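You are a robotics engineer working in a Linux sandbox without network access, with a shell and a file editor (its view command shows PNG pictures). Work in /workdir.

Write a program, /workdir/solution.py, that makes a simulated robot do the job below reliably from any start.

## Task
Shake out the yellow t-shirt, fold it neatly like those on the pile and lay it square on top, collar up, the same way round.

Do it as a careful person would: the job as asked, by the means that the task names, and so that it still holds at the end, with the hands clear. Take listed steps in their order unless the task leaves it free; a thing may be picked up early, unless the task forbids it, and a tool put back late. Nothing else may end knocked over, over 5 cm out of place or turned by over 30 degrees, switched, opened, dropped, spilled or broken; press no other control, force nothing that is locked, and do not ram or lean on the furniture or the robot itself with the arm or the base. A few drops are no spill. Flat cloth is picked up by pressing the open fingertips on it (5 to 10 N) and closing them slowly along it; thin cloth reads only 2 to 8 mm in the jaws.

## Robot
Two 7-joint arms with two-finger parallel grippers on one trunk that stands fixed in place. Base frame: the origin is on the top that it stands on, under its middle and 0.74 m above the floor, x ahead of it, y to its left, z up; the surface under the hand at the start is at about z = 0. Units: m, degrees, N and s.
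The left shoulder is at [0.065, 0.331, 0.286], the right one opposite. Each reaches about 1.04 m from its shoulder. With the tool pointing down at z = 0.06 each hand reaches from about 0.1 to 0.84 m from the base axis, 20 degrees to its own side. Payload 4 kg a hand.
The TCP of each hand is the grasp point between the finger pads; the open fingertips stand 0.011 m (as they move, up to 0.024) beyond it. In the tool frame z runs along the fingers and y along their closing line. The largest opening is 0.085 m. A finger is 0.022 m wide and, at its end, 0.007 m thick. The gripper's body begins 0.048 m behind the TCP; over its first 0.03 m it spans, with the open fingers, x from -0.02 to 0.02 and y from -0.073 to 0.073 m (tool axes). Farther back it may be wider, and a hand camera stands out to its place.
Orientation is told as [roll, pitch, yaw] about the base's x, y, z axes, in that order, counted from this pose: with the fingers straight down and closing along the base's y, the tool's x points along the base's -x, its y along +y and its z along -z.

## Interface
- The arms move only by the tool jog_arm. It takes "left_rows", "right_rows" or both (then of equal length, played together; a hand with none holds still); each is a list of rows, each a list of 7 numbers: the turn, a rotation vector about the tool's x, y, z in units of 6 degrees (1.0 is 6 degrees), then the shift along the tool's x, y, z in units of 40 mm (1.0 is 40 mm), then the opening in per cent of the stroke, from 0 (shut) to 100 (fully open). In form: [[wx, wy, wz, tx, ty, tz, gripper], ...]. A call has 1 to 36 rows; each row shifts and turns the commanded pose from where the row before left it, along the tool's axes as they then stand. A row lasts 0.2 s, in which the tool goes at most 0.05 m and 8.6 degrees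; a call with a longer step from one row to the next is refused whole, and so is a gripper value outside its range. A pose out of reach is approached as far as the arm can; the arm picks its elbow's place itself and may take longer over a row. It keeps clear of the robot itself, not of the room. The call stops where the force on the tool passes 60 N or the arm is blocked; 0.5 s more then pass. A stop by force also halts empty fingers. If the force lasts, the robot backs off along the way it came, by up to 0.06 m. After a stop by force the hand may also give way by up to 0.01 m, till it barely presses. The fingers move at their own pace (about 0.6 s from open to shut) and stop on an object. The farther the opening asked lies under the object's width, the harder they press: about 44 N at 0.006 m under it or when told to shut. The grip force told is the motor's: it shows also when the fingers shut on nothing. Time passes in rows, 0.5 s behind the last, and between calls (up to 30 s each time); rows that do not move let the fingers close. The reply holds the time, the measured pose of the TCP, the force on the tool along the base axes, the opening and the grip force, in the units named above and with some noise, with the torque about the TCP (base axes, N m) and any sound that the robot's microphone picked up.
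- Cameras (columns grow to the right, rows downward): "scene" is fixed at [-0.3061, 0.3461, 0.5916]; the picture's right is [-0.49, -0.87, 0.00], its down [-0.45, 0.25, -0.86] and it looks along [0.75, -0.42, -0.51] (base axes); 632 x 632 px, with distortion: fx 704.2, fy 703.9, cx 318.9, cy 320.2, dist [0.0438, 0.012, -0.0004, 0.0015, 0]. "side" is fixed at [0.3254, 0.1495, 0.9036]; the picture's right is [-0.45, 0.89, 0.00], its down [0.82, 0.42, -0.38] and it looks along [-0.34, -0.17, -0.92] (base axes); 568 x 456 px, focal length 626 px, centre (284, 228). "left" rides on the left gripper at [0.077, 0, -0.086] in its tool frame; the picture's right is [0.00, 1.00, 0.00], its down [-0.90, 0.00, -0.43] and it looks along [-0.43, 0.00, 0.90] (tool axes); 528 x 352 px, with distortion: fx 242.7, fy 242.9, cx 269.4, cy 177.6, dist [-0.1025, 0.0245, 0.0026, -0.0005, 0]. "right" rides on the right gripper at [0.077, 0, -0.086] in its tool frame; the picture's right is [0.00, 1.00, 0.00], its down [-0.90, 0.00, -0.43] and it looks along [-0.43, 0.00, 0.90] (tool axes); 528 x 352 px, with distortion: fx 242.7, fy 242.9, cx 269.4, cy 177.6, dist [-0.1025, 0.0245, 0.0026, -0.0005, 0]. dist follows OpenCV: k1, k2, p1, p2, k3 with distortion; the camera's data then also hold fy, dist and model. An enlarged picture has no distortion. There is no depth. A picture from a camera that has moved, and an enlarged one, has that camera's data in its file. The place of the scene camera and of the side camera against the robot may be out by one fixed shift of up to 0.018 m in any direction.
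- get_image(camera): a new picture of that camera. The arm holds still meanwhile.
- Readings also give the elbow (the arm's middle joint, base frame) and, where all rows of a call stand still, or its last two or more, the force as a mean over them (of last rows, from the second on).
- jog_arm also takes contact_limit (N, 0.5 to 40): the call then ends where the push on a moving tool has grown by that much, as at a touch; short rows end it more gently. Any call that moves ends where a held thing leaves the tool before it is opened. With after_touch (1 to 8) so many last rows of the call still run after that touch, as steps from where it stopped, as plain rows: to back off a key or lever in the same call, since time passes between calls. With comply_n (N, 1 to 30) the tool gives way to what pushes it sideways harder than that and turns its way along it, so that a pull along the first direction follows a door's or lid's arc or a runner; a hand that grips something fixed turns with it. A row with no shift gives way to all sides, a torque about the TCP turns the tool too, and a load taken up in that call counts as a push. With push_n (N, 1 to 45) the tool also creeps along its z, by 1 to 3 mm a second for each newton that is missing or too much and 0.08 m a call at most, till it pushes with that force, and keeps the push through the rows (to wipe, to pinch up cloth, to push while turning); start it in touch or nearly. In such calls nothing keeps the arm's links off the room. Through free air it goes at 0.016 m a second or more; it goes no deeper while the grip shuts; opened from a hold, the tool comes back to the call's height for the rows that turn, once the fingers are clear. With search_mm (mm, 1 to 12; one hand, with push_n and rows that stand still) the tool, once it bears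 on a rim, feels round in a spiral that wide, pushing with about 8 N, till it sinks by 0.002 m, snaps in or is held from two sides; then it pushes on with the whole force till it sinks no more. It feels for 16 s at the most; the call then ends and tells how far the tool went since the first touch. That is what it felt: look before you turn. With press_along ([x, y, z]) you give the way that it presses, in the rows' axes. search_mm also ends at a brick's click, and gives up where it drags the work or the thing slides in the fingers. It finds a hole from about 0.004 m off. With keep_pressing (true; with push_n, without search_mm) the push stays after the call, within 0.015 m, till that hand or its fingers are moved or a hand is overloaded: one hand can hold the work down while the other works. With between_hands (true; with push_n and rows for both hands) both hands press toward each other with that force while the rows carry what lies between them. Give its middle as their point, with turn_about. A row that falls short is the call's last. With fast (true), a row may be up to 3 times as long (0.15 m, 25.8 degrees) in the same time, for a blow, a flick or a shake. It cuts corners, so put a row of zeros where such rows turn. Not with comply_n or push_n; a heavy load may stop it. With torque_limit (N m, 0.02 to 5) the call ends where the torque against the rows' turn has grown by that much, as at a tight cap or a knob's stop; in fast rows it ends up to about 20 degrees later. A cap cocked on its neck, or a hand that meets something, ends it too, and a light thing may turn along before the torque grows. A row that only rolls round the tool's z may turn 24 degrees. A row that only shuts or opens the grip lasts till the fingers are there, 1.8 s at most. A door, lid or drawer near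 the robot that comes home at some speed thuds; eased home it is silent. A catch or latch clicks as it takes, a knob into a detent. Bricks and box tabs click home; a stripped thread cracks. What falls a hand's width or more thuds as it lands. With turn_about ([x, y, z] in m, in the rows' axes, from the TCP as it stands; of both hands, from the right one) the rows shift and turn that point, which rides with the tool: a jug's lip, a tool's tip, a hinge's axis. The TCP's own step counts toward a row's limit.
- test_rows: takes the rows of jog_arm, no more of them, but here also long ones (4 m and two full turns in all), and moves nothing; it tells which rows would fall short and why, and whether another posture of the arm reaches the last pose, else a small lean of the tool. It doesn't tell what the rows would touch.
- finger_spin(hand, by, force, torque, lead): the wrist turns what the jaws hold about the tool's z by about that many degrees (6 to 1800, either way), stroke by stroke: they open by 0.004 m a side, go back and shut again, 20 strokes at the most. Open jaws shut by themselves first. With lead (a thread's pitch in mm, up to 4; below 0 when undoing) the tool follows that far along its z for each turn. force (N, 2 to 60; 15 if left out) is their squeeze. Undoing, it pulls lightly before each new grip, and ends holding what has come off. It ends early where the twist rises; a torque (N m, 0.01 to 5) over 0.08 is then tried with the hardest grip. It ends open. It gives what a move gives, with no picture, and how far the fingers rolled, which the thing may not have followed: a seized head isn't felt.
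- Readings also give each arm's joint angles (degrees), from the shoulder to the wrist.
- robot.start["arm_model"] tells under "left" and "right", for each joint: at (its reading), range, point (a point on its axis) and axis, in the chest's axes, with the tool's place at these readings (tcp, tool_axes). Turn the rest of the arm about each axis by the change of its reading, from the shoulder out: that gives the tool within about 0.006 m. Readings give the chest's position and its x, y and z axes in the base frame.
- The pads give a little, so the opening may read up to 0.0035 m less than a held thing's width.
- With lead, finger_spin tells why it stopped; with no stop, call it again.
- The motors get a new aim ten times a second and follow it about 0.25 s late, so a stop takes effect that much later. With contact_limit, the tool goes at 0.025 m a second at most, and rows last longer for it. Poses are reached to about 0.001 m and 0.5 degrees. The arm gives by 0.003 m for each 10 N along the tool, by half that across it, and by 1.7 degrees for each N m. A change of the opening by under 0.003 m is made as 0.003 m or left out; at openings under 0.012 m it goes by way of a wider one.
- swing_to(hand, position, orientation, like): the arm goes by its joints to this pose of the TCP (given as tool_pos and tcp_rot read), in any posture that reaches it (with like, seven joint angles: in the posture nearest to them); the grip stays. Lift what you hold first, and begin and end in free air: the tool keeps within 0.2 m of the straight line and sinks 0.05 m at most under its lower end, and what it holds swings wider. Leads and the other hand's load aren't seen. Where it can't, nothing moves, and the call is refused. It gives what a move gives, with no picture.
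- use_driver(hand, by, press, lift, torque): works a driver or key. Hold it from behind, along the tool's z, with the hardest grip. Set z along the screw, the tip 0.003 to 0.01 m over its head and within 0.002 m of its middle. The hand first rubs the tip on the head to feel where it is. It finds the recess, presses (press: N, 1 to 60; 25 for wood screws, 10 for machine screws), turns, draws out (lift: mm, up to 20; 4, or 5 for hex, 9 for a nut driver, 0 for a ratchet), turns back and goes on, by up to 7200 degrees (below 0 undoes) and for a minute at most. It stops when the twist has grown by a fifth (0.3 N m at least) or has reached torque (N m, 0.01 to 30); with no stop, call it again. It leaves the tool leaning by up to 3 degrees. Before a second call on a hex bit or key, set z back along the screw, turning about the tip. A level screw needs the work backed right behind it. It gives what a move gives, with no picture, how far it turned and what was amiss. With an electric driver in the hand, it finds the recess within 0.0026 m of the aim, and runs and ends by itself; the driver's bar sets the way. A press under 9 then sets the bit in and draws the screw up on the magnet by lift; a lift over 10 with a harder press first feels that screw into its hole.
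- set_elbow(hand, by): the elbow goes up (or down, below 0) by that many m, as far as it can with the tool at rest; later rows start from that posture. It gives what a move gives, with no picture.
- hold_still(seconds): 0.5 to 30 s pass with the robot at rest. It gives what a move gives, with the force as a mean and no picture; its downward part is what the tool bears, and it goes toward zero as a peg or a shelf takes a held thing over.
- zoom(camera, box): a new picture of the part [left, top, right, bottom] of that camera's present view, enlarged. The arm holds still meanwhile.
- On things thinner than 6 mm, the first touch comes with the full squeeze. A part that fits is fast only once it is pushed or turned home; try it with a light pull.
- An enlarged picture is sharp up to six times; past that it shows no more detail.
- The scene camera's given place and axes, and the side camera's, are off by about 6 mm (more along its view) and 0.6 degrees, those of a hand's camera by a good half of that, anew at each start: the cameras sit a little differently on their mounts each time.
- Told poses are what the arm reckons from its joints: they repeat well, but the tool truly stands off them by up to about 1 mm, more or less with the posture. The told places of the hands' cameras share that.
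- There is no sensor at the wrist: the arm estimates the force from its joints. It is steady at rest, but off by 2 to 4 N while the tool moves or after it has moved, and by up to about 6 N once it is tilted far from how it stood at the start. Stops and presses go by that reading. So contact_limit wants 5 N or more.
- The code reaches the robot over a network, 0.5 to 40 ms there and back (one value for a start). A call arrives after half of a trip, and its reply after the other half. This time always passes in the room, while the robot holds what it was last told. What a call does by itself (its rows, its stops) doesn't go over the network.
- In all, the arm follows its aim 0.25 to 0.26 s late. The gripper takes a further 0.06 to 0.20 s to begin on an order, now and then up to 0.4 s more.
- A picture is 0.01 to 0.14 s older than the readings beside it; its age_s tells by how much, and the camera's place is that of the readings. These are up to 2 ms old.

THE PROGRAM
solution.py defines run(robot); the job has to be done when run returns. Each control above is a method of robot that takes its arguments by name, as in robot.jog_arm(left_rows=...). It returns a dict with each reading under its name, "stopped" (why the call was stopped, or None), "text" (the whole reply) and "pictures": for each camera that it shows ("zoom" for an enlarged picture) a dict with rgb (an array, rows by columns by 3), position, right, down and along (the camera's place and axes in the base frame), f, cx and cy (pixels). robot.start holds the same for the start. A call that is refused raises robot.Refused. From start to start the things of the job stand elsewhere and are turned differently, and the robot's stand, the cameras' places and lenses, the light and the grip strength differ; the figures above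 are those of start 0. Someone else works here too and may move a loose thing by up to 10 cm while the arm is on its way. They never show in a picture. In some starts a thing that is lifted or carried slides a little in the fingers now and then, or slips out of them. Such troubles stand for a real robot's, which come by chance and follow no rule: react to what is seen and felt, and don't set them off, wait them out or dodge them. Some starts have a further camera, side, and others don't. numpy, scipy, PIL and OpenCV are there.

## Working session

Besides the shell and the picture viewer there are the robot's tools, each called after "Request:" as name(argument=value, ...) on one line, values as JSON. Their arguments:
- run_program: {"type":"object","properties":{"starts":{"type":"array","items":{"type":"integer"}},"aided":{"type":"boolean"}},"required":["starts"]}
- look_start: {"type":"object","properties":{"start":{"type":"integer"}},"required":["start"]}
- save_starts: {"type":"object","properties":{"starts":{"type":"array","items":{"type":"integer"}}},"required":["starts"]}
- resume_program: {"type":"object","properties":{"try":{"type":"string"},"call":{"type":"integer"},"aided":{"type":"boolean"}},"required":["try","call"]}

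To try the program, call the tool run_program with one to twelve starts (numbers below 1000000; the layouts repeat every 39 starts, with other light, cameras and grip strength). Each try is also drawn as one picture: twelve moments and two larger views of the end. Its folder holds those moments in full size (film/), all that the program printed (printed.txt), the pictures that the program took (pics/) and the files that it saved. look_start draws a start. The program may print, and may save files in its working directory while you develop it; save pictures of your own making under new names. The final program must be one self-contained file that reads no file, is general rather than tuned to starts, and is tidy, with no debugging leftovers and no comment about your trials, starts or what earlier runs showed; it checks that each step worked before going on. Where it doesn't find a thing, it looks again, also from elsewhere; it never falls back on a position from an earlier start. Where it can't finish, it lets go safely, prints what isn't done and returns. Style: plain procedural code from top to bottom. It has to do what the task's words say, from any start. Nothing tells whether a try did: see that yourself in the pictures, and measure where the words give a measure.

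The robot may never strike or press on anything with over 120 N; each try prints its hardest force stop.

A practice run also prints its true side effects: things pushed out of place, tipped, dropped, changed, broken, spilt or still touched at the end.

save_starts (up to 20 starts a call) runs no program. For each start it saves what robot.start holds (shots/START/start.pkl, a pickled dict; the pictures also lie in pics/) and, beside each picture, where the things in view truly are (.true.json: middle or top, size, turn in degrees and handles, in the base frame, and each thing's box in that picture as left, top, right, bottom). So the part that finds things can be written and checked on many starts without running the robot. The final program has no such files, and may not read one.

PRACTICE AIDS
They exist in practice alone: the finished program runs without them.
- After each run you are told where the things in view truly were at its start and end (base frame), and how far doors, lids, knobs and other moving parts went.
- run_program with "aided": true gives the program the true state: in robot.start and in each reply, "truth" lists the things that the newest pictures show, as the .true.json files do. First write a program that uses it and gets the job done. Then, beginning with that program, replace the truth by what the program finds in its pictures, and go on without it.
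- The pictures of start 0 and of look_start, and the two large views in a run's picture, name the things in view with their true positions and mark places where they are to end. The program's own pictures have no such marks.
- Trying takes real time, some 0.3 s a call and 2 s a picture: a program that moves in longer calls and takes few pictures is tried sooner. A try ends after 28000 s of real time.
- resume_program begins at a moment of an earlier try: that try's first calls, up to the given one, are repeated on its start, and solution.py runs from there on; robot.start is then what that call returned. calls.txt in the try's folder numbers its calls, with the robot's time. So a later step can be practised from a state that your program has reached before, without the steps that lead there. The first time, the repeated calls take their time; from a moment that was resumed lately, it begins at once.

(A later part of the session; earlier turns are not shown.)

```bash
cd /workdir; cat src/20_arms.py
```

```text
# ---------------------------------------------------------------- what the arms can do

def bends(out, up):
    """Shoulder and elbow angles that put the wrist this far out from the shoulder and above it."""
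    span = np.clip(np.hypot(out, up), 0.15, UPPER_ARM + FOREARM - 0.001)
    shoulder = np.arctan2(out, up) - np.arccos((UPPER_ARM ** 2 + span ** 2 - FOREARM ** 2) / (2 * UPPER_ARM * span))
    elbow = np.arccos((span ** 2 - UPPER_ARM ** 2 - FOREARM ** 2) / (2 * UPPER_ARM * FOREARM))
    return np.degrees(shoulder), np.degrees(elbow)


def limits(span, bend):
    """Cost of this span from shoulder to wrist and this bend of the wrist."""
    return over(span - 0.724) + over(0.26 - span) + 0.004 * over(bend - 108)


def posture(reach, height, lean):
    """Shoulder, elbow and wrist angles of an arm in one upright plane, and the cost of its joint limits."""
    out = reach - HAND_LENGTH * np.sin(np.radians(lean))
    up = height + HAND_LENGTH * np.cos(np.radians(lean)) - SHOULDER_Z
    shoulder, elbow = bends(out, up)
    wrist = 180 - lean - shoulder - elbow
    return shoulder, elbow, wrist, limits(np.hypot(out, up), wrist)


def lean_table():
    """The least outward lean of the tool for each centimetre of reach and height."""
    leans = np.arange(-50.0, 90.0)
    cost = posture(np.arange(130)[:, None, None] / 100, np.arange(90)[:, None] / 100, leans)[3]
    return leans[np.argmin(cost + 1e-4 * np.abs(leans), -1)]


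LEAN_TABLE = lean_table()
HAND_BALLS = np.array([[0.25, 0, 0, 0.048], [0.19, 0.05, 0, 0.045], [0.11, 0.06, 0, 0.035], [0.18, 0, 0.02, 0.048],
                       [0.18, 0, -0.02, 0.048], [0.1, 0, 0.03, 0.04], [0.1, 0, -0.03, 0.04],
                       [0.02, 0, 0, 0.025]])  # behind the fingertips, toward the camera, along the jaws; radius
BALL_RADII = np.r_[0.05, 0.05, 0.05, 0.055, 0.047, 0.047, 0.05, HAND_BALLS[:, 3]]
WANDER = np.r_[0.01, 0.015, 0.025, 0.035, 0.025, 0.015, 0.01, np.zeros(8)]  # more room, as the arm picks its elbow's place


def lean_of(hand, path):
    """The tool's whole lean toward x and y."""
    out = path[..., :2] - FOOT[hand]
    cells = np.reshape([length(out), path[..., 2]], (2, -1)) * 100
    lean = map_coordinates(LEAN_TABLE, cells, order=1, mode="nearest").reshape(path.shape[:-1])
    return lean[..., None] * direction(out) + path[..., 3:5]


def twist_of(hand, path):
    """How far the yaw lies from the middle of the last joint's range."""
    return path[..., 5] - bearing(path[..., :2] - FOOT[hand]) - 180 * SIDE[hand]


def jaw_slope(hand, path):
    """The tool's lean along the line on which its jaws close."""
    return np.sum(lean_of(hand, path) * unit(path[..., 5] + 90), -1)


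def tool_axes(hand, path):
    tip = Rotation.from_rotvec(joined(-leftward(lean_of(hand, path)), 0.0), degrees=True)
    return (tip * Rotation.from_rotvec(path[:, 5:6] * [0, 0, 1], degrees=True)).as_matrix() @ TOOL_DOWN


def fingertips(opening):
    """How far the fingertips stand beyond the TCP."""
    return np.interp(opening, [0, 20, 40, 60, 80, 100], [0.024, 0.025, 0.024, 0.021, 0.017, 0.011])


def poses(places, height, jaws, opening=0.0):
    """Poses over these places with the jaws closing along this bearing."""
    return np.stack(np.broadcast_arrays(places[..., 0], places[..., 1], height, 0.0, 0.0, jaws - 90.0, opening), -1)


def polar_poses(hand, azimuth, reach, height, twist, opening=0.0):
    places = FOOT[hand] + np.asarray(reach)[..., None] * unit(azimuth)
    return poses(places, height, azimuth + 180 * SIDE[hand] + twist + 90, opening)


def arm_balls(hand, path):
    """Middles of balls that fill the arm, from the shoulder to the fingertips, cameras included."""
    tip, lean = path[..., :3], np.radians(lean_of(hand, path))
    back = joined(-direction(lean) * np.sin(length(lean))[..., None], np.cos(length(lean)))
    shoulder, wrist = joined(FOOT[hand], SHOULDER_Z), tip + HAND_LENGTH * back
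    out = wrist[..., :2] - FOOT[hand]
    angle = np.radians(bends(length(out), wrist[..., 2] - SHOULDER_Z)[0])
    upper = UPPER_ARM * joined(direction(out) * np.sin(angle)[..., None], np.cos(angle))
    fore, camera, jaws = wrist - shoulder - upper, joined(-unit(path[..., 5]), 0.0), joined(unit(path[..., 5] + 90), 0.0)
    return np.stack([shoulder + upper * share for share in (0, 0.33, 0.67, 1)]
                    + [wrist - fore * share for share in (0.67, 0.33, 0)]
                    + [tip + back * ball[0] + camera * ball[1] + jaws * ball[2] for ball in HAND_BALLS], -2)


def tight(gap):
    """Cost of passing something with this little room."""
    return 5 * over(0.025 - gap) + 0.1 * over(0.09 - gap)


def strain(hand, path):
    """Cost of each pose of one arm: joint limits, walls, the table's edges, the pile, the post and the arms' feet."""
    balls, twist = arm_balls(hand, path), np.abs(twist_of(hand, path))
    shoulder, elbow, wrist, tip = (balls[..., n, :] for n in (0, 3, 6, -1))
    bend = np.degrees(np.arccos(np.clip(np.sum(direction(wrist - elbow) * direction(tip - wrist), -1), -1, 1)))
    cost = 3 * limits(length(wrist - shoulder), bend) + 0.004 * over(twist - 150) + 1e-5 * twist
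    cost += 0.004 * over(np.abs(bearing(wrist - shoulder)) - 168)
    cost += (0.0005 * length(lean_of(hand, path)) + 0.003 * over(np.abs(jaw_slope(hand, path)) - 3)) * (path[..., 2] < 0.005)
    room = np.concatenate([read_map("wall", balls[..., 2:7, :2]), read_map("edge", balls[..., 7:, :2])], -1)
    cost += tight((room - (BALL_RADII + WANDER)[2:]).min(-1))
    if "pile" in state:
        pile = state["pile"]
        cost += 5 * over(0.055 - beyond_box(pile["frame"], pile["size"], path[..., :2])) * (path[..., 2] < pile["height"])
    feet = tuple((joined(FOOT[arm], 0.0), joined(FOOT[arm], 0.33), 0.05 if arm == hand else 0.07) for arm in HANDS)
    gaps = [gap_to_line(balls[..., 4:, :], start, end) - radius - BALL_RADII[4:] for start, end, radius in POST + feet]
    return cost + tight(np.min(gaps, (0, -1)))


def clash(left, right):
    """Cost of each pair of poses for the arms coming near each other."""
    gaps = length(arm_balls("left", left)[..., None, :] - arm_balls("right", right)[..., None, :, :])
    radii = BALL_RADII + WANDER
    return tight((gaps - radii[:, None] - radii).min((-1, -2)))


def turn_hands(paths):
    """For many paths of one or both hands: the least cost of each, and the paths with the jaws turned for it."""
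    ways = {}
    for hand, path in paths.items():
        halves = np.floor(twist_of(hand, path).mean(-1) / 180)[:, None, None]
        turned = [path - (halves + more) * [0, 0, 0, 0, 0, 180, 0] for more in (0, 1)]
        ways[hand] = [(way, strain(hand, way).sum(-1)) for way in turned]
    choices = list(product(*ways.values()))
    costs = np.array([sum(cost for _, cost in choice) for choice in choices])
    if len(paths) == 2:
        costs += [clash(left, right).sum(-1) for (left, _), (right, _) in choices]
    best = costs.argmin(0), np.arange(costs.shape[1])
    return costs[best], {hand: np.array([choice[n][0] for choice in choices])[best] for n, hand in enumerate(paths)}


def pose_costs(paths):
    cost = sum(strain(hand, path) for hand, path in paths.items())
    return cost + clash(paths["left"], paths["right"]) if len(paths) == 2 else cost


def eased(paths):
    """The paths with the tools tilted, pose by pose, wherever that gives the arms more room."""
    paths, nudges = dict(paths), np.zeros((9, 1, 7))
    nudges[:, 0, 3:5] = lattice([0, -3, 3], [0, -3, 3])
    for hand in list(paths) * 12:
        tried, tilts = paths[hand] + nudges, np.pad(paths[hand][:, 3:5], ((1, 1), (0, 0)), "edge")
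        change = length(tried[..., 3:5] - tilts[2:]) ** 2 + length(tried[..., 3:5] - tilts[:-2]) ** 2
        cost = pose_costs({**paths, hand: tried}) + 3e-4 * length(tried[..., 3:5]) + 1e-5 * change
        paths[hand] = tried[cost.argmin(0), np.arange(tried.shape[1])]
    return paths


def share_out(paths):
    """Ways to give one or two paths to the hands."""
    if len(paths) == 1:
        return [{hand: paths[0]} for hand in HANDS]
    return [dict(zip(HANDS, order)) for order in (paths, paths[::-1])]


def job_cost(paths):
    return np.min([turn_hands(way)[0] for way in share_out(paths)], 0)


def easiest(ways, extra=0.0):
    """The least cost among ways, each with many paths for its hands, its number and its paths."""
    plans = []
    for way in ways:
        costs, paths = turn_hands(way)
        costs, extras = np.broadcast_arrays(costs, extra)
        number = np.argmin(costs + extras)
        paths = eased({hand: path[number] for hand, path in paths.items()})
        plans.append((pose_costs(paths).sum() + extras[number], number, paths))
    return min(plans, key=lambda plan: plan[0])


# ---------------------------------------------------------------- moving

def note(reply):
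    state["reply"] = reply
    return reply


def tool_now(hand):
    reply = state["reply"]
    axes = Rotation.from_euler("xyz", reply[hand + "_tcp_rot"], degrees=True).as_matrix() @ TOOL_DOWN
    return np.array(reply[hand + "_tool_pos"]), axes


def where(hand):
    """The pose that a hand has now."""
    place, axes = tool_now(hand)
    pose = np.r_[place + fingertips(state["opening"][hand]) * axes[:, 2], 0, 0, 0, state["opening"][hand]]
    lean = direction(axes[:2, 2]) * np.degrees(np.arccos(np.clip(-axes[2, 2], -1, 1)))
    upright = Rotation.from_rotvec(joined(leftward(lean), 0.0), degrees=True).as_matrix() @ axes
    pose[3:6] = *(lean - lean_of(hand, pose)), bearing(-upright[:2, 0])
    pose[5] -= 360 * np.round((twist_of(hand, pose) + SIDE[hand] * state["reply"][hand + "_joint angles"][6]) / 360)
    return pose


def changed(pose, shift=(0.0, 0.0), height=None, opening=None):
    pose = np.array(pose)
    pose[..., :2] += shift
    pose[..., 2] = pose[..., 2] if height is None else height
    pose[..., 6] = pose[..., 6] if opening is None else opening
    return pose


def in_rows(paths, pace, turn):
    """Poses along the hands' paths that lie one row apart."""
    fine = {hand: resampled(path, np.linspace(0, len(path) - 1, 121)) for hand, path in paths.items()}
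    effort = np.full(120, 1e-9)
    for hand, path in fine.items():
        axes = Rotation.from_matrix(tool_axes(hand, path))
        turned = np.degrees((axes[:-1].inv() * axes[1:]).magnitude())
        effort = np.max([effort, length(np.diff(path[:, :3], axis=0)) / pace, turned / turn], 0)
    spent = np.r_[0, effort.cumsum()]
    at = np.interp(np.linspace(0, spent[-1], int(np.ceil(spent[-1])) + 1)[1:], spent, np.arange(121))
    return {hand: resampled(path, at) for hand, path in fine.items()}


def move(*steps, pace=0.045, **options):
    """Take the hands through the steps, each of which holds a pose or a path for each moving hand."""
    paths = {hand: where(hand)[None] for hand in steps[0]}
    for step in steps:
        legs = {hand: np.vstack([paths[hand][-1], step[hand]]) for hand in paths}
        for hand, leg in in_rows(legs, pace, 24 if options.get("fast") else 8).items():
            paths[hand] = np.vstack([paths[hand], leg])
    rows = {}
    for hand, path in paths.items():
        axes = tool_axes(hand, path)
        places = path[:, :3] - fingertips(path[:, 6:]) * axes[:, :, 2]
        before = Rotation.from_matrix(axes[:-1]).inv()
        turns = (before * Rotation.from_matrix(axes[1:])).as_rotvec(degrees=True) / 6
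        rows[hand] = np.c_[turns, before.apply(np.diff(places, axis=0)) / 0.04, np.clip(path[1:, 6], 0, 100)]
    count = len(path) - 1
    for part in np.array_split(np.arange(count), 1 if options else (count + 17) // 18):
        reply = note(state["robot"].jog_arm(**{hand + "_rows": rows[hand][part].tolist() for hand in rows}, **options))
        state["opening"].update({hand: rows[hand][part[-1], 6] for hand in rows})
        if reply["stopped"] and "contact_limit" in options:
            return
        if reply["stopped"]:
            raise Trouble("the arm was stopped: " + str(reply["stopped"]))
        for hand, path in paths.items():
            if not options and length(where(hand)[:3] - path[part[-1] + 1, :3]) > 0.03:
                raise Trouble(f"the {hand} hand did not get to its place")
            if length(arm_balls(hand, where(hand))[3] - state["reply"][hand + "_elbow"]) > 0.09 and where(hand)[2] > 0.01:
                note(state["robot"].set_elbow(hand=hand, by=0.15))


def swing(hand, pose):
    """Go to a pose by the joints, so that the arm ends in its plain, upright posture."""
    axes, out = tool_axes(hand, pose[None])[0], pose[:2] - FOOT[hand]
    shoulder, elbow, wrist, _ = posture(length(out), pose[2], lean_of(hand, pose) @ direction(out))
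    angles = [-SIDE[hand] * bearing(out), shoulder, 0, elbow, 0, wrist, -SIDE[hand] * twist_of(hand, pose)]
    reply = note(state["robot"].swing_to(
        hand=hand, position=(pose[:3] - fingertips(state["opening"][hand]) * axes[:, 2]).tolist(),
        orientation=Rotation.from_matrix(axes @ TOOL_DOWN).as_euler("xyz", degrees=True).tolist(),
        like=[float(angle) for angle in angles]))
    if reply["stopped"]:
        raise Trouble("the arm was stopped: " + str(reply["stopped"]))


def arcs(hand, start, goal, clear):
    """Ways round the arm's foot from pose to pose, more or less drawn in and above the height clear."""
    ends, share = np.array([start, goal]), np.linspace(0, 1, 21)
    out = ends[:, :2] - FOOT[hand]
    azimuth, reach, twist = (np.interp(share, [0, 1], part) for part in (bearing(out), length(out), twist_of(hand, ends)))
    ways, middle = [], np.minimum(4 * np.minimum(share, 1 - share), 1)
    for pull, rise in ((0, 0), (0.08, 0), (0.2, 0), (0.5, 0.45)):
        way = resampled(ends, share)
        drawn = np.maximum(reach - pull * middle, np.minimum(reach, 0.16 if rise else 0.22))
        way[:, [0, 1, 5]] = polar_poses(hand, azimuth, drawn, 0.0, twist)[:, [0, 1, 5]]
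        way[:, 2] = np.maximum(way[:, 2], np.maximum(clear, rise * middle))
        ways.append((way, 0.02 * pull))
    return ways


def route(starts, goals, clear):
    """The cost and the paths of the best way for both hands, going together or one after the other."""
    steps = np.arange(41)
    timings = ((steps / 2, steps / 2, 0.0), (steps, steps - 20, 0.003), (steps - 20, steps, 0.003))
    lefts, rights, costs = [], [], []
    for (left, left_cost), (right, right_cost), (left_at, right_at, delay) in product(
            *(arcs(hand, starts[hand], goals[hand], clear) for hand in HANDS), timings):
        lefts.append(resampled(left, left_at))
        rights.append(resampled(right, right_at))
        costs.append(left_cost + right_cost + delay)
    lefts, rights = np.array(lefts), np.array(rights)
    along = strain("left", lefts) + strain("right", rights) + clash(lefts, rights)
    costs = costs + along.max(-1) - along[:, [0, -1]].max(-1)
    best = costs.argmin()
    return costs[best], {"left": np.vstack([lefts[best], goals["left"]]), "right": np.vstack([rights[best], goals["right"]])}


def travel(goals, clear):
    """Take both hands to their goals through free air, if need be by way of a place where both are drawn in."""
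    starts = {hand: where(hand) for hand in HANDS}
    plans = [[route(starts, goals, clear)]]
    if plans[0][0][0] > 0.04:
        for ends in (starts, goals):
            drawn = {hand: polar_poses(hand, -25 * SIDE[hand], 0.2, max(clear, 0.3), twist_of(hand, ends[hand]), goals[hand][6])
                     for hand in HANDS}
            plans.append([route(starts, drawn, clear), route(drawn, goals, clear)])
    for _, paths in min(plans, key=lambda legs: sum(cost for cost, _ in legs)):
        move({hand: path[0] for hand, path in paths.items()}, paths)


def out_of_the_way(hand, path):
    """Where a hand best waits while the other one follows a path."""
    now = where(hand)
    azimuth, reach, height = lattice(np.arange(-165, 166, 15), [0.2, 0.3, 0.42], [0.25, 0.42]).T
    rests = polar_poses(hand, azimuth, reach, height, np.clip(twist_of(hand, now), -140, 140), now[6])
    rests = np.vstack([rests, changed(now, height=max(now[2], 0.25))])
    pair = {hand: rests[:, None], OTHER[hand]: path[None]}
    near = over(0.3 - length(rests[:, None, :2] - path[:, :2]).min(-1))
    cost = strain(hand, rests) + clash(pair["left"], pair["right"]).max(-1) + 0.2 * near
    return rests[np.argmin(cost + 0.02 * length(rests[:, :3] - now[:3]))]


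def go_to(paths, clear=0.13):
    """Take the hands to where their paths begin; a hand without one makes room."""
    goals = {hand: paths[hand][0] if hand in paths else out_of_the_way(hand, paths[OTHER[hand]]) for hand in HANDS}
    travel(goals, clear)
```

```bash
cd /workdir; cat src/30_see.py src/40_room.py
```

```text
# ---------------------------------------------------------------- pictures and top views

def project(picture, points):
    """Column, row and depth of base frame points in a picture."""
    offset = points - np.asarray(picture["position"])
    depth = offset @ np.asarray(picture["along"])
    x = offset @ np.asarray(picture["right"]) / np.maximum(depth, 1e-3)
    y = offset @ np.asarray(picture["down"]) / np.maximum(depth, 1e-3)
    k1, k2, p1, p2, k3 = picture.get("dist", np.zeros(5))
    r2 = np.minimum(x * x + y * y, 3.0)
    gain = 1 + r2 * (k1 + r2 * (k2 + r2 * k3))
    column = picture["cx"] + picture["f"] * (x * gain + 2 * p1 * x * y + p2 * (r2 + 2 * x * x))
    row = picture["cy"] + picture.get("fy", picture["f"]) * (y * gain + p1 * (r2 + 2 * y * y) + 2 * p2 * x * y)
    return np.where(depth > 0.02, column, -1e4), np.where(depth > 0.02, row, -1e4), depth


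def arm_points(hand):
    """Foot, shoulder, elbow, wrist, flange and TCP of an arm as it stands."""
    model = state["model"][hand]
    turn, shift, points = np.eye(3), np.array(state["reply"]["chest position"]), []
    for point, axis, at, angle in zip(model["point"], model["axis"], model["at"], state["reply"][hand + "_joint angles"]):
        points.append(turn @ point + shift)
        joint = Rotation.from_rotvec(direction(np.array(axis)) * (angle - at), degrees=True).as_matrix()
        shift, turn = shift + turn @ (point - joint @ point), turn @ joint
    return np.array([points[0] * [1, 1, 0], points[1], points[3], points[5], points[6], turn @ model["tcp"] + shift])


def with_open_view(picture, hand):
    """A hand camera's picture with, for each pixel, how far it lies from what the robot itself hides."""
    clear = np.ones(picture["rgb"].shape[:2], np.uint8)
    fingers = np.array([[2, 2], [2, 0.2], [0.62, 0.2], [0.5, 0.11], [0.27, 0.11], [0.3, 0.52]])
    fingers = np.vstack([fingers, fingers[::-1] * [-1, 1]])
    cv2.fillPoly(clear, [np.int32(fingers * picture["f"] + [picture["cx"], picture["cy"]])], 0)
    links = list(POST)
    for arm in HANDS:
        points = arm_points(arm)
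        links += list(zip(points, points[1:], (0.055, 0.06) if arm == hand else (0.055, 0.06, 0.055, 0.085, 0.095)))
    for start, end, radius in links:
        for column, row, depth in zip(*project(picture, np.linspace(start, end, 24))):
            slant = np.hypot(column - picture["cx"], row - picture["cy"]) / picture["f"]
            if depth > 0.06 and slant < 1.6:
                cv2.circle(clear, (int(column), int(row)), int(picture["f"] * radius / depth * np.hypot(1, slant)), 0, -1)
    return dict(picture, open=cv2.distanceTransform(np.pad(clear, 1), cv2.DIST_L2, 3)[1:-1, 1:-1])


def snap(hand):
    return with_open_view(state["robot"].get_image(camera=hand)["pictures"][hand], hand)


def grid(frame, half, cell):
    """Table places of a square top view whose columns run ahead and whose rows run to the left in a frame."""
    steps = (np.arange(round(2 * half / cell)) + 0.5) * cell - half
    return placed(np.asarray(frame, float), lattice(steps, steps)[:, ::-1]).reshape(len(steps), len(steps), 2)


def sight(picture, places, height):
    """Column and row of the places in a picture, and how well it shows them: 1 from straight above, 0 not at all."""
    points = joined(places, height)
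    column, row, _ = (part.astype(np.float32) for part in project(picture, points))
    steep = (picture["position"][2] - height) / length(points - picture["position"])
    return column, row, np.minimum(cv2.remap(picture["open"], column, row, cv2.INTER_NEAREST) / 8, 1) * steep ** 2


def top_view(pictures, places, height):
    """Colours of the places at this height, each from the picture that shows it best, and how well that is."""
    colours, best = np.zeros(places.shape[:2] + (3,), np.uint8), np.zeros(places.shape[:2])
    for picture in pictures:
        column, row, worth = sight(picture, places, height)
        colours[worth > best] = cv2.remap(picture["rgb"], column, row, cv2.INTER_LINEAR)[worth > best]
        best = np.maximum(best, worth)
    return colours, best


def viewpoint(places, had, height):
    """The hand and the pose that add most to how well the places have been seen."""
    plans = []
    for hand in HANDS:
        views = lattice(np.arange(-165, 166, 7.5), np.arange(0.2, 0.7, 0.06), [height], np.arange(-140, 141, 35))
        views = polar_poses(hand, *views.T, 100.0)
        axes = tool_axes(hand, views)
        rays = joined(places, 0.0) - (views[:, :3] + axes @ [0.077, 0, -0.097])[:, None]
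        right, down, along = np.einsum("npi,nij,kj->knp", rays, axes, [[0, 1, 0], [-0.9, 0, -0.43], [-0.43, 0, 0.9]])
        shown = (np.abs(right) < 0.95 * along) & (down > -0.66 * along) & (down < 0.06 * along)
        gain = over(shown * direction(rays)[..., 2] ** 2 - had).mean(-1)
        away = length(views[:, :3] - where(hand)[:3]) + np.abs(views[:, 5] - where(hand)[5]) / 300
        worth = gain * (1 - 0.1 * away) - 5 * strain(hand, views)
        plans.append((worth.max(), hand, views[worth.argmax()]))
    return max(plans, key=lambda plan: plan[0])[1:]


def cover(places, pictures=(), enough=0.6, height=0.46):
    """Add pictures from above until they show all these places well, or no better ones can be had."""
    pictures, places = list(pictures), places[::len(places) // 150 + 1]
    had = top_view(pictures, places[None], 0.0)[1][0]
    for _ in range(4):
        missing = np.sum(had < enough)
        if missing <= 0.01 * len(places):
            break
        hand, view = viewpoint(places, np.where(had < enough, had, 0.3 + 0.7 * had), height)
        go_to({hand: view[None]})
        pictures.append(snap(hand))
        before, had = had, top_view(pictures, places[None], 0.0)[1][0]
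        if np.sum((had - before)[before < enough]) < 0.03 * missing:
            break
    return pictures


def tints(colours):
    """Shares of red, green and blue in each cell's light."""
    smooth = cv2.GaussianBlur(colours.astype(np.float32), (3, 3), 0) + 1.0
    return np.moveaxis(smooth / smooth.sum(-1, keepdims=True), -1, 0)


def is_yellow(colours, bluest=0.17):
    red, green, blue = tints(colours)
    return (blue < bluest) & (green > 0.55 * red) & (green < 1.15 * red) & (colours.max(-1) > 20)


def is_red(colours):
    red, green, blue = tints(colours)
    return (red > 0.43) & (green < 0.68 * red) & (blue > 0.55 * green) & (colours.max(-1) > 15)


def morph(mask, operation, size):
    return cv2.morphologyEx(mask.astype(np.uint8), operation, cv2.getStructuringElement(cv2.MORPH_ELLIPSE, (size, size))) > 0


def outline_of(mask):
    """Columns and rows round the largest patch of a mask, anticlockwise as seen from above."""
    outlines = cv2.findContours(mask.astype(np.uint8), cv2.RETR_EXTERNAL, cv2.CHAIN_APPROX_NONE)[0]
    return max(outlines, key=cv2.contourArea)[::-1, 0] if outlines else np.zeros((1, 2), np.int32)


def filled(outline, shape):
    return cv2.fillPoly(np.zeros(shape, np.uint8), [np.int32(outline)], 1) > 0


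def depth_inside(mask, cell):
    """Distance to a mask's outline: above zero inside it, below zero outside."""
    mask = mask.astype(np.uint8)
    return (cv2.distanceTransform(mask, cv2.DIST_L2, 5) - cv2.distanceTransform(1 - mask, cv2.DIST_L2, 5)) * cell


def box_round(places, near):
    """Frame and size of the least rectangle round places, with its bearing as near as can be to the one given."""
    turn = near + (cv2.minAreaRect(np.float32(places))[2] - near + 45) % 90 - 45
    inside = local(np.array([0, 0, turn]), places)
    return np.r_[placed(np.array([0, 0, turn]), [(inside.min(0) + inside.max(0)) / 2])[0], turn], np.ptp(inside, axis=0)


# ---------------------------------------------------------------- the table and the pile

ROOM_HALF, ROOM_CELL, CELL = 1.3, 0.01, 0.002
ROOM = grid([0, 0, 0], ROOM_HALF, ROOM_CELL)
RIM = 0.005  # the outline of a folded shirt lies this far under its top


def read_map(name, places):
    cells = np.clip(((places + ROOM_HALF) / ROOM_CELL).astype(int), 0, len(ROOM) - 1)
    return state[name][cells[..., 1], cells[..., 0]]


def beyond_box(frame, size, places):
    """How far places lie outside a rectangle; below zero inside it."""
    return (np.abs(local(frame, places)) - size / 2).max(-1)


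def survey():
    """Pictures all round, from just ahead of the trunk."""
    pictures = [with_open_view(state["reply"]["pictures"][hand], hand) for hand in HANDS]
    for hand in HANDS:
        way = np.sign(twist_of(hand, where(hand)) + 0.01)
        for twist in (120 * way, 0, -120 * way):
            swing(hand, polar_poses(hand, -40 * SIDE[hand], 0.277, 0.43, twist, 100.0))
            pictures.append(snap(hand))
    return pictures


def map_table(pictures):
    """Note how far each place lies from the table's edges, and from those of them that may have a wall."""
    blue_votes, pale_votes, looks = np.zeros((3,) + ROOM.shape[:2])
    for picture in pictures:
        colours, worth = top_view([picture], ROOM, 0.0)
        red, green, blue = tints(colours)
        seen = (worth > 0) & (colours.max(-1) > 15)
        blue_votes += seen & (blue > red) & (blue > green - 0.02)
        pale_votes += seen & (red > green) & (green > blue) & (red < 0.44)
        looks += seen
    column, row = outline_of(morph(blue_votes > 0.4 * looks, cv2.MORPH_OPEN, 5)).T
    frame, size = box_round(ROOM[row, column], 0.0)
    if size.prod() < 0.4:
        raise Trouble("the table was not found")
    state["edge"], state["wall"] = -beyond_box(frame, size, ROOM), np.ones(looks.shape)
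    for axis, sign in product((0, 1), (1, -1)):
        beyond = sign * local(frame, ROOM)[..., axis] - size[axis] / 2
        strip = (beyond > 0.05) & (beyond < 0.3) & (np.abs(local(frame, ROOM)[..., 1 - axis]) < size[1 - axis] / 2)
        if looks[strip].sum() < 20 or pale_votes[strip].sum() > 0.35 * looks[strip].sum():
            state["wall"] = np.minimum(state["wall"], -beyond)
    state["unseen"] = (looks == 0) & (state["edge"] > -0.15)
    state["free"] = np.min([state["edge"]] + [length(ROOM - foot) - 0.05 for foot in FOOT.values()]
                           + [gap_to_line(ROOM, np.array([0.0, 0.0]), np.array([-0.1, 0.0])) - 0.05], 0)


def pile_top(pictures, places, height):
    colours, worth = top_view(pictures, places, height)
    return is_red(colours) & (worth > 0) & (read_map("edge", places) > 0.02), worth > 0


def spot_pile(pictures):
    """Rough middle of what shows of the pile, or None."""
    top = np.any([pile_top([picture], ROOM, 0.05)[0] for picture in pictures], 0)
    top = filled(outline_of(morph(top, cv2.MORPH_OPEN, 3)), top.shape)
    return ROOM[top].mean(0) if top.sum() * ROOM_CELL ** 2 > 0.002 else None


def height_from_two(pictures, places, find):
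    """The height at which a patch looks most alike in the two pictures that show it from the farthest apart."""
    showing = [picture for picture in pictures if find([picture], places, 0.05)[0].mean() > 0.06]
    pairs = list(product(showing, showing))
    pair = max(pairs, key=lambda two: length(np.subtract(two[0]["position"], two[1]["position"])[:2]), default=None)
    if pair is None or length(np.subtract(pair[0]["position"], pair[1]["position"])[:2]) < 0.1:
        return None
    heights, unlike = np.arange(0.01, 0.2, 0.003), []
    for height in heights:
        (one, one_seen), (two, two_seen) = (find([picture], places, height) for picture in pair)
        both = one_seen & two_seen
        unlike.append(((one ^ two) & both).sum() / (((one | two) & both).sum() + 1))
    return heights[np.argmin(unlike)]


def creases(colours, is_cloth):
    """How much darker each cell of the cloth is than the cloth around it."""
    light, cloth = np.log(colours.sum(-1) + 9.0), morph(is_cloth(colours), cv2.MORPH_ERODE, 5) * 1.0
    near, far = (cv2.GaussianBlur(light * cloth, (0, 0), blur) / (cv2.GaussianBlur(cloth, (0, 0), blur) + 1e-6) for blur in (1, 5))
    return (far - near) * cloth


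def collar_marks(pictures, frame, size, height, is_cloth):
    """For each side of a folded shirt, from straight ahead leftward: how dark a neckline runs inside it."""
    marks = []
    for quarter in range(4):
        dark = creases(top_view(pictures, grid(frame + [0, 0, 90 * quarter], 0.16, CELL), height)[0], is_cloth)
        across, inside, aside = np.linspace(-0.04, 0.04, 21), np.arange(0.04, 0.09, 0.002), np.arange(-0.012, 0.013, 0.004)
        across, inside, aside = np.meshgrid(across, inside, aside, indexing="ij")
        cells = np.array([across + aside, size[quarter % 2] / 2 - inside + across ** 2 / 0.09])
        marks.append(map_coordinates(dark, (cells + 0.16) / CELL, order=1).mean(0).max())
    return np.array(marks)


def measure_pile(pictures, middle):
    """Frame (ahead is the collar), size and height of the pile's top, or None if the pictures leave doubt."""
    places = grid([*middle, 0], 0.25, 2 * CELL)
    height = state["pile"]["height"] if "pile" in state else height_from_two(pictures, places, pile_top)
    if height is None:
        return None
    places = grid([*middle, 0], 0.25, CELL)
    top, seen = pile_top(pictures, places, height)
    outline = outline_of(morph(top, cv2.MORPH_OPEN, 7))
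    frame, size = box_round(places[outline[:, 1], outline[:, 0]], 0.0)
    if size.min() < 0.15 or size.max() > 0.32 or seen[beyond_box(frame, size, places) < 0.01].mean() < 0.98:
        return None
    marks = collar_marks(pictures, frame, size, height, is_red)
    quarter = marks.argmax()
    if marks[quarter] < 1.4 * np.sort(marks)[-2]:
        return None
    frame[2] = wrapped(frame[2] + 90 * quarter)
    return {"frame": frame, "size": np.roll(size, quarter), "height": height}


def find_pile(earlier):
    """Look at the pile from close by, searching for it as long as it doesn't show."""
    pictures, middle = [], state["pile"]["frame"][:2] if "pile" in state else spot_pile(earlier)
    for attempt in range(5):
        if middle is None:
            pictures = cover(ROOM[state["unseen"] | (state["edge"] > 0) & ("pile" in state)], pictures, 0.2)
        else:
            places = ROOM[length(ROOM - middle) < 0.17]
            pictures = cover(places, [], 0.7, 0.42 - 0.04 * attempt) + pictures[-2:]
        if "pile" not in state:
            earlier = earlier + pictures
            map_table(earlier)
        middle = spot_pile(pictures)
        pile = None if middle is None else measure_pile(earlier + pictures, middle)
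        if pile:
            state["pile"] = pile
            return
    raise Trouble("the pile and its collar were not made out")


def feel_pile():
    """Touch the top of the pile to learn its height."""
    pile = state["pile"]
    above = poses(pile["frame"][:2], pile["height"] + 0.035, np.arange(0.0, 180.0, 15.0)[:, None])
    (hand, (pose,)), = easiest(share_out([above]))[2].items()
    go_to({hand: changed(pose, height=pose[2] + 0.08)[None]})
    move({hand: pose})
    move({hand: changed(pose, height=pile["height"] - 0.03)}, contact_limit=6)
    if state["reply"]["stopped"]:
        pile["height"] = where(hand)[2] - RIM
    move({hand: changed(pose, height=pose[2] + 0.08)})


def clutter(places, margin=0.015):
    """Cost of laying cloth on these places, summed over the last axis."""
    pile = state["pile"]
    room = np.minimum(read_map("free", places), beyond_box(pile["frame"], pile["size"] + 0.03, places))
    return (over(margin - room) + 5 * over(-room)).sum(-1)


def ground(place):
    """Height of what cloth lies on at a place."""
    pile = state["pile"]
    return pile["height"] + RIM + 0.003 if beyond_box(pile["frame"], pile["size"], place) < 0.02 else 0.0
```

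```bash
cd /workdir; cat src/50_shirt.py; cat src/60_handle.py
```

```text
# ---------------------------------------------------------------- seeing the shirt

LENGTH, HALF_WIDTH, ARMPIT, SLEEVE_END = 0.475, 0.17, 0.27, np.array([0.365, 0.265])  # a flat shirt, from its hem's middle
HALF_BODY = np.vstack([np.linspace([0, 0.02], [0, 0.14], 5), np.linspace([0.03, HALF_WIDTH], [0.39, HALF_WIDTH], 13),
                       np.linspace([0.43, 0.15], [0.466, 0.07], 5), [[0.465, 0.015]]])
BODY = np.vstack([HALF_BODY, HALF_BODY * [1, -1]])  # points round it, without the sleeves


def shirt_patch(pictures, places, height, gaps):
    colours, worth = top_view(pictures, places, height)
    mask = morph(is_yellow(colours), cv2.MORPH_DILATE, 5) & is_yellow(colours, 0.225) & (read_map("edge", places) > -0.01)
    mask = morph(mask, cv2.MORPH_CLOSE, gaps)
    outline = outline_of(morph(mask, cv2.MORPH_OPEN, 3))
    return colours, worth, outline, filled(outline, mask.shape)


def look_at_shirt(expected, height=0.004):
    """A top view of the whole shirt; it is looked for at the expected places first."""
    pictures = []
    for _ in range(5):
        pictures = cover(expected, pictures)
        _, worth, _, patch = shirt_patch(pictures, ROOM, height, 3)
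        if patch.sum() * ROOM_CELL ** 2 < 0.004:
            expected = ROOM[(state["free"] > 0.03) & (worth < 0.6)]
        elif np.mean(worth[morph(patch, cv2.MORPH_DILATE, 5) & (state["free"] > 0.04)] < 0.3) > 0.003:
            expected = ROOM[morph(patch, cv2.MORPH_DILATE, 11) & (state["free"] > 0.03)]
        else:
            break
    if patch.sum() * ROOM_CELL ** 2 < 0.004:
        raise Trouble("the yellow shirt was not found")
    places = grid([*ROOM[patch].mean(0), 0], 0.45, CELL)
    colours, _, outline, mask = shirt_patch(pictures, places, height, 7)
    state["expected"] = ROOM[morph(patch, cv2.MORPH_DILATE, 7)]
    return {"pictures": pictures, "places": places, "colours": colours, "mask": mask, "height": height,
            "outline": places[outline[:, 1], outline[:, 0]], "depth": depth_inside(mask, CELL)}


def depth_at(view, places):
    """How far inside the shirt's outline these places lie."""
    cells = (places - view["places"][0, 0]) / CELL
    return map_coordinates(view["depth"], [cells[..., 1], cells[..., 0]], order=1, mode="nearest")


def has_moved(view, hand):
    """Whether a new picture from this hand disagrees with the top view."""
    places = view["places"][::2, ::2]
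    colours, worth = top_view([snap(hand)], places, view["height"])
    depth, yellow = depth_at(view, places), is_yellow(colours)
    red, _, blue = tints(colours)
    wrong = (worth > 0.5) & (yellow & (depth < -0.03) | (blue > red) & (depth > 0.02)) & (read_map("edge", places) > 0)
    return morph(wrong, cv2.MORPH_OPEN, 3).sum() * (2 * CELL) ** 2 > 0.0005


def cloth_share(view, place):
    """How much of the table round a place the shirt covers: a quarter at a square corner, a half at an edge."""
    return view["mask"][length(view["places"] - place) < 0.05].mean()


def shows_front(view):
    """Whether the print on the chest is in sight."""
    red, green, blue = tints(view["colours"])
    return np.sum((view["depth"] > 0.008) & (green > red) & (green > blue + 0.08)) * CELL ** 2 > 0.0004


def far_ends(view):
    """The two points of the outline that lie farthest apart."""
    points = view["outline"][::2]
    return points[list(np.unravel_index(length(points[:, None] - points).argmax(), (len(points),) * 2))]


def tip_grip(view, tip):
    """Where to pinch a tip of the shirt, deeper after each miss, and the bearing of the jaws across it."""
    near = view["places"][view["mask"] & (length(view["places"] - tip) < 0.045)]
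    inward = direction(near.mean(0) - tip)
    return tip + (0.022 + 0.012 * (state["misses"] % 4)) * inward, bearing(inward) + 90


def edges(view):
    """Pairs of neighbouring corners, each with the frame between them that looks into the shirt."""
    outline = view["outline"]
    for ends in sorted({tuple((outline @ unit(turn + np.array([-45, 45])).T).argmax(0)) for turn in range(0, 360, 10)}):
        corners = outline[list(ends)]
        frame = np.r_[corners.mean(0), bearing(corners[1] - corners[0]) + 90]
        if local(frame, outline)[:, 0].min() > -0.09:
            yield corners, frame


def stitch_mark(view, frame, width):
    """How clearly a line of stitches runs just inside an edge."""
    places = placed(frame, lattice(np.arange(-20, 60) / 1000, np.linspace(-0.42, 0.42, 160) * width)).reshape(80, 160, 2)
    light = np.log(top_view(view["pictures"], places, view["height"])[0].sum(-1) + 9.0)
    light = cv2.GaussianBlur(light, (0, 0), sigmaX=6, sigmaY=1.2)
    ridge = np.minimum(light[:-12], light[12:]) - light[6:-6]
    return np.median((ridge * (np.abs(depth_at(view, places[6:-6]) - 0.019) < 0.009)).max(0))


def find_hem(view, held):
    """Corners and frame of the straight, stitched edge that is as long as a hem, or None; held is where it was laid."""
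    best, hem = 0.015, None
    for corners, frame in edges(view):
        width, bow = length(corners[1] - corners[0]), np.abs(depth_at(view, np.linspace(*corners, 20))).max()
        mark = min(stitch_mark(view, frame, width), 0.08) + 0.02 * (held is not None and length(frame[:2] - held) < 0.07)
        mark -= abs(width - 2 * HALF_WIDTH + 0.005) + over(bow - 0.01)
        mark -= 0.3 * over(max(cloth_share(view, corner) for corner in corners) - 0.33)
        if mark > best:
            best, hem = mark, (corners, frame)
    return hem


def fresh_edge(view):
    """The ends of the longest edge but the one by which the shirt was last held."""
    def worth(edge):
        corners, frame = edge
        turn = wrapped(frame[2] - state["laid"][2])
        stale = abs(turn) < 25 and abs(local(state["laid"], frame[:2])[0]) < 0.1
        return length(corners[1] - corners[0]) - 0.3 * stale - 0.3 * sum(cloth_share(view, corner) for corner in corners)

    return max(edges(view), key=worth)[0]


def fit_shape(view, frame, limits):
    """The frame near this one in which the body, folded back to the limits, best fits the outline; and the worst misfit."""
    shape = np.clip(BODY, *limits)
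    sleeve = (shape[:, 0] > ARMPIT) & (np.abs(shape[:, 1]) == HALF_WIDTH)
    for step in (0.02, 0.006, 0.002, 0.0007):
        frames = frame + lattice(*[np.arange(-5, 6)] * 3) * [step, step, 200 * step]
        depth = depth_at(view, placed(frames, shape))
        misfit = np.where(sleeve, over(-depth), np.abs(depth))
        best = np.sum(misfit ** 2, -1).argmin()
        frame = frames[best]
    return frame, misfit[best].max()


# ---------------------------------------------------------------- taking and leaving cloth

TUNE = dict(bite=0.032, push=False, drag=0.08, fast_lay=False, sweep=0.035, rise=0.4, tilt=0.0, hands=2, carry="across",
            parcel_push=12, place_tilt=0.0, end=1)


def holds(hand):
    return state["opening"][hand] == 0 and state["reply"][hand + "_grip_width"] > 0.0008


def check_hold(hands):
    if not all(holds(hand) for hand in hands):
        raise Trouble("the cloth is not in the fingers")


def pinch(view, paths, opening, outward=(0.0, 0.0), push=None):
    """Pinch the cloth where the paths begin. With outward, the inner finger stays and the outer one sweeps in."""
    def stage(above, gap):
        shift = np.multiply(outward, gap / 200 * STROKE)
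        return {hand: changed(path[0], shift, path[0, 2] + above, gap) for hand, path in paths.items()}

    go_to({hand: np.vstack([stage(0.12, opening)[hand], path]) for hand, path in paths.items()})
    if has_moved(view, next(iter(paths))):
        raise Trouble("the shirt has been moved")
    closing = np.linspace(opening, 0, 6)[1:]
    if push or TUNE["push"]:
        move(stage(0.025, opening), stage(0.01, opening))
        move(*[stage(0.009, opening)] * 5, *[stage(0.009, gap) for gap in closing], stage(0.0092, 0), push_n=push or 8)
    else:
        move(stage(0.008, opening), stage(-0.001, opening), stage(-0.0012, opening),
             *[stage(-0.001 + 0.0002 * (n % 2), gap) for n, gap in enumerate(closing)], stage(-0.0005, 0))
    check_hold(paths)


def release(hands, onward, opening=50.0):
    """Open while going on a little, so that the inner finger strokes the held edge flat, and rise."""
    now = {hand: where(hand) for hand in hands}
    move(*[{hand: changed(now[hand], share * np.array(onward), opening=gap) for hand in hands}
           for share, gap in ((0.05, opening / 2), (0.25, opening), (0.5, opening), (0.75, opening), (1, opening))],
         {hand: changed(now[hand], onward, now[hand][2] + 0.1, opening) for hand in hands})


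def shake(hands, stroke):
    now = {hand: where(hand) for hand in hands}
    move(*[{hand: now[hand] + np.r_[np.multiply(stroke, way), 0, 0, 0, 0] for hand in hands} for way in (1, -1, 1, -1, 0)],
         pace=0.14, fast=True)
    check_hold(hands)


def let_go():
    """Put down whatever is held as low as is safe and take the hands up."""
    holding = [hand for hand in HANDS if holds(hand)]
    for hand in holding[1:] + [hand for hand in HANDS if hand not in holding]:
        now = where(hand)
        move({hand: changed(now, height=now[2] + 0.002, opening=60)}, {hand: changed(now, height=now[2] + 0.004, opening=60)},
             {hand: changed(now, height=max(now[2], 0.15), opening=60)})
    if holding:
        lay_in_line(holding[0])


# ---------------------------------------------------------------- spreading the shirt out

def free_frames(footprint, most):
    """Frames in which a footprint has the most room on the table, and what each costs."""
    spots = ROOM[::2, ::2].reshape(-1, 2)
    spots = spots[(clutter(spots[:, None]) == 0) & (length(spots - [0.2, 0]) < 0.6)]
    spots, turns = spots[:, None].repeat(36, 1), np.arange(-180.0, 180.0, 10.0)
    frames = joined(spots, turns).reshape(-1, 3)
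    cost = clutter(placed(frames, footprint))
    good = np.flatnonzero(cost <= np.sort(cost)[min(most // 3, len(cost) - 1)] + 0.02)
    good = np.random.default_rng(0).permutation(good)[:most]
    return frames[good], cost[good]


def lay_in_line(hand):
    """Hang the shirt from one hand, shake it and lay it down in a line, so that its lowest tip lies clear."""
    frames, cost = free_frames(lattice(np.arange(-0.04, 0.56, 0.07), [-0.08, 0, 0.08]), 900)
    places = placed(frames, [[0.48, 0], [0.42, 0], [0.22, 0], [0, 0], [-0.035, 0]])
    paths = poses(places, np.array([0.62, 0.5, 0.28, 0.03, 0.03]), frames[:, 2:])
    ends = [poses(places[:, n:n + 1], 0.0, frames[:, 2:] + 90) for n in (0, 3)]
    _, number, paths = easiest([{hand: paths}], cost + job_cost(ends))
    frame, path = frames[number], paths[hand]
    state["expected"] = placed(frame, lattice(np.arange(-0.05, 0.56, 0.04), [-0.1, -0.05, 0, 0.05, 0.1]))
    move({hand: changed(where(hand), height=max(where(hand)[2], 0.25))})
    go_to({hand: path}, 0.25)
    shake([hand], (0, 0, 0.05))
    move({hand: path[1:-1]})
    release([hand], -0.035 * unit(frame[2]))
    state["last grip"] = frame[:2]


def take_heap(view):
    """Reach into the thick of the shirt, deeper each time, until some of it is in the fingers."""
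    place = view["places"].reshape(-1, 2)[view["depth"].argmax()]
    paths = easiest(share_out([poses(place, ground(place), np.arange(0.0, 180.0, 15.0)[:, None])]))[2]
    (hand, (pose,)), = paths.items()
    go_to({hand: changed(pose, height=pose[2] + 0.14, opening=50)[None]})
    for above in (0.04, 0.02):
        move({hand: changed(pose, height=pose[2] + above + 0.04, opening=50)}, {hand: changed(pose, height=pose[2] + above, opening=50)},
             *[{hand: changed(pose, height=pose[2] + above - 0.0003 * n)} for n in range(1, 5)])
        if holds(hand):
            return hand
    pinch(view, paths, 50)
    return hand


def take_tip(view):
    """Pinch the end of the shirt that lies farthest from where it was last held."""
    place, jaws = tip_grip(view, view["outline"][length(view["outline"] - state["last grip"]).argmax()])
    paths = easiest(share_out([poses(place, ground(place), jaws + np.array([[0.0], [-30], [30]]))]), [0, 0.01, 0.01])[2]
    pinch(view, paths, 50)
    return next(iter(paths))


def pair_paths(middles, across, gaps, heights, jaws):
    """Paths of both hands; across is the bearing from the right one to the left one, jaws their turn against it."""
    return {hand: poses(middles + SIDE[hand] * unit(across) * np.asarray(gaps)[..., None] / 2, heights, across + jaws[hand])
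            for hand in HANDS}


def across_of(vector):
    return (bearing(vector) + 90) % 360 - 90


def laying(frames, grips, across, gap, hang):
    """Paths that lift two grips, pass the place for shaking and lay the shirt down in each of the frames."""
    (left, left_jaws), (right, right_jaws) = grips
    before, apart = across_of(left - right), length(left - right)
    ahead = np.array([hang / 2, hang + TUNE["drag"], hang + TUNE["drag"] - 0.04, hang - 0.08, hang / 2, 0, -TUNE["sweep"]])
    heights = np.array([0, 0.14, 0.34, hang + 0.1, hang + 0.04, hang - 0.04, hang - 0.08, hang / 2, 0.012, 0.012])
    lay = placed(frames, np.c_[ahead, 0 * ahead])
    share = np.r_[0, 0, 0.5, np.ones(7)]
    middles = np.concatenate([(left + right) / 2 + share[:3, None] * (lay[:, :1] - (left + right) / 2), lay], 1)
    gaps = np.r_[apart, [min(apart, gap) - 0.025] * 2, [gap] * 7]
    jaws = {"left": left_jaws - before, "right": right_jaws - before}
    return pair_paths(middles, before + share * (across[:, None] - before), gaps, heights, jaws)


def stretch():
    """Draw the hands apart until the cloth is taut; tell how far apart they are then."""
    across = direction((where("left") - where("right"))[:2])
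    move({hand: changed(where(hand), SIDE[hand] * 0.09 * across) for hand in HANDS}, contact_limit=5)
    check_hold(HANDS)
    return length((where("left") - where("right"))[:2]) - 0.012


def shake_and_lay(view, grips, outward=(0.0, 0.0), right_hem=None):
    """Take two points, shake the shirt out between the hands and lay it down.

    If the points are the hem's corners, right_hem tells which of them is on the wearer's right as far as is known.
    """
    apart = length(grips[0][0] - grips[1][0])
    gap, hang = (0.3, LENGTH - 0.02) if right_hem is not None else (min(apart + 0.05, 0.52), 0.35)
    if right_hem is None:
        frames, cost = free_frames(lattice(np.arange(-0.03, hang, 0.07), np.linspace(-gap / 2, gap / 2, 7)), 500)
        cost = cost + job_cost([poses(placed(frames, [[0.3, side * 0.16]]), 0.0, frames[:, 2:]) for side in (1, -1)])
    else:
        frames, cost = state["flat places"]
    ways, plans = [], []
    for first, side in product((0, 1), (1, -1)):
        if right_hem is None or (first == right_hem) == (side < 0):
            plans.append((grips[first], grips[1 - first], across_of(unit(frames[:, 2] + 90 * side))))
            ways.append(laying(frames, plans[-1][:2], plans[-1][2], gap, hang))
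    state["cost"], number, paths = easiest(ways, cost)
    frame = frames[number]
    pinch(view, paths, 50, outward)
    state["expected"] = placed(frame, lattice(np.arange(-0.05, hang + 0.05, 0.04), np.linspace(-0.29, 0.29, 13)))
    move({hand: np.vstack([path[1:3], path[3] + narrowed(paths, hand, 3, min(apart, gap) - 0.025)]) for hand, path in paths.items()})
    gap = stretch()
    paths = {hand: path + narrowed(paths, hand, 3, gap) for hand, path in paths.items()}
    move({hand: path[3] for hand, path in paths.items()})
    shake(HANDS, np.r_[0.04 * unit(frame[2]), 0.02])
    move({hand: path[4] for hand, path in paths.items()})
    move({hand: path[5:-1] for hand, path in paths.items()}, **({"pace": 0.11, "fast": True} if TUNE["fast_lay"] else {}))
    check_hold(HANDS)
    release(HANDS, -TUNE["sweep"] * unit(frame[2]))
    state["last grip"] = frame[:2]
    return gap


def narrowed(paths, hand, number, gap):
    """What to add to a hand's poses so that the hands are this far apart at that pose."""
    across = (paths["left"][number] - paths["right"][number])[:2]
    return np.r_[SIDE[hand] * (gap - length(across)) / 2 * direction(across), np.zeros(5)]


def spread_out():
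    """Hang and lay the shirt until it has been shaken and lies flat on its front; give its view and frame."""
    last = None
    for _ in range(14):
        view = look_at_shirt(state["expected"])
        flat = fit_flat(view) if last == "hem" else None
        if flat is not None:
            return view, flat
        hem = find_hem(view) if last in ("tip", "pair", "hem") else None
        try:
            if hem is not None:
                corners, right_hem = hem
                along = direction(corners[0] - corners[1])
                outward = leftward(along) * -np.sign(depth_at(view, corners.mean(0) + 0.05 * leftward(along)[None])[0])
                grips = [(corner - side * 0.018 * along - TUNE["bite"] * outward, bearing(outward))
                         for corner, side in zip(corners, (1, -1))]
                shake_and_lay(view, grips, outward, right_hem)
                last = "hem"
            elif last in ("pair", "hem") or last == "tip" and length(np.subtract(*far_ends(view))) > 0.4:
                shake_and_lay(view, [tip_grip(view, tip) for tip in (far_ends(view) if last == "tip" else apex_pair(view))])
                last = "pair"
            else:
                lay_in_line(take_tip(view) if last else take_heap(view))
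                last = "tip" if last else "heap"
        except Trouble as trouble:
            print("trying again:", trouble)
            last = "heap" if any(map(holds, HANDS)) else last
            let_go()
    raise Trouble("the shirt could not be spread out")
```

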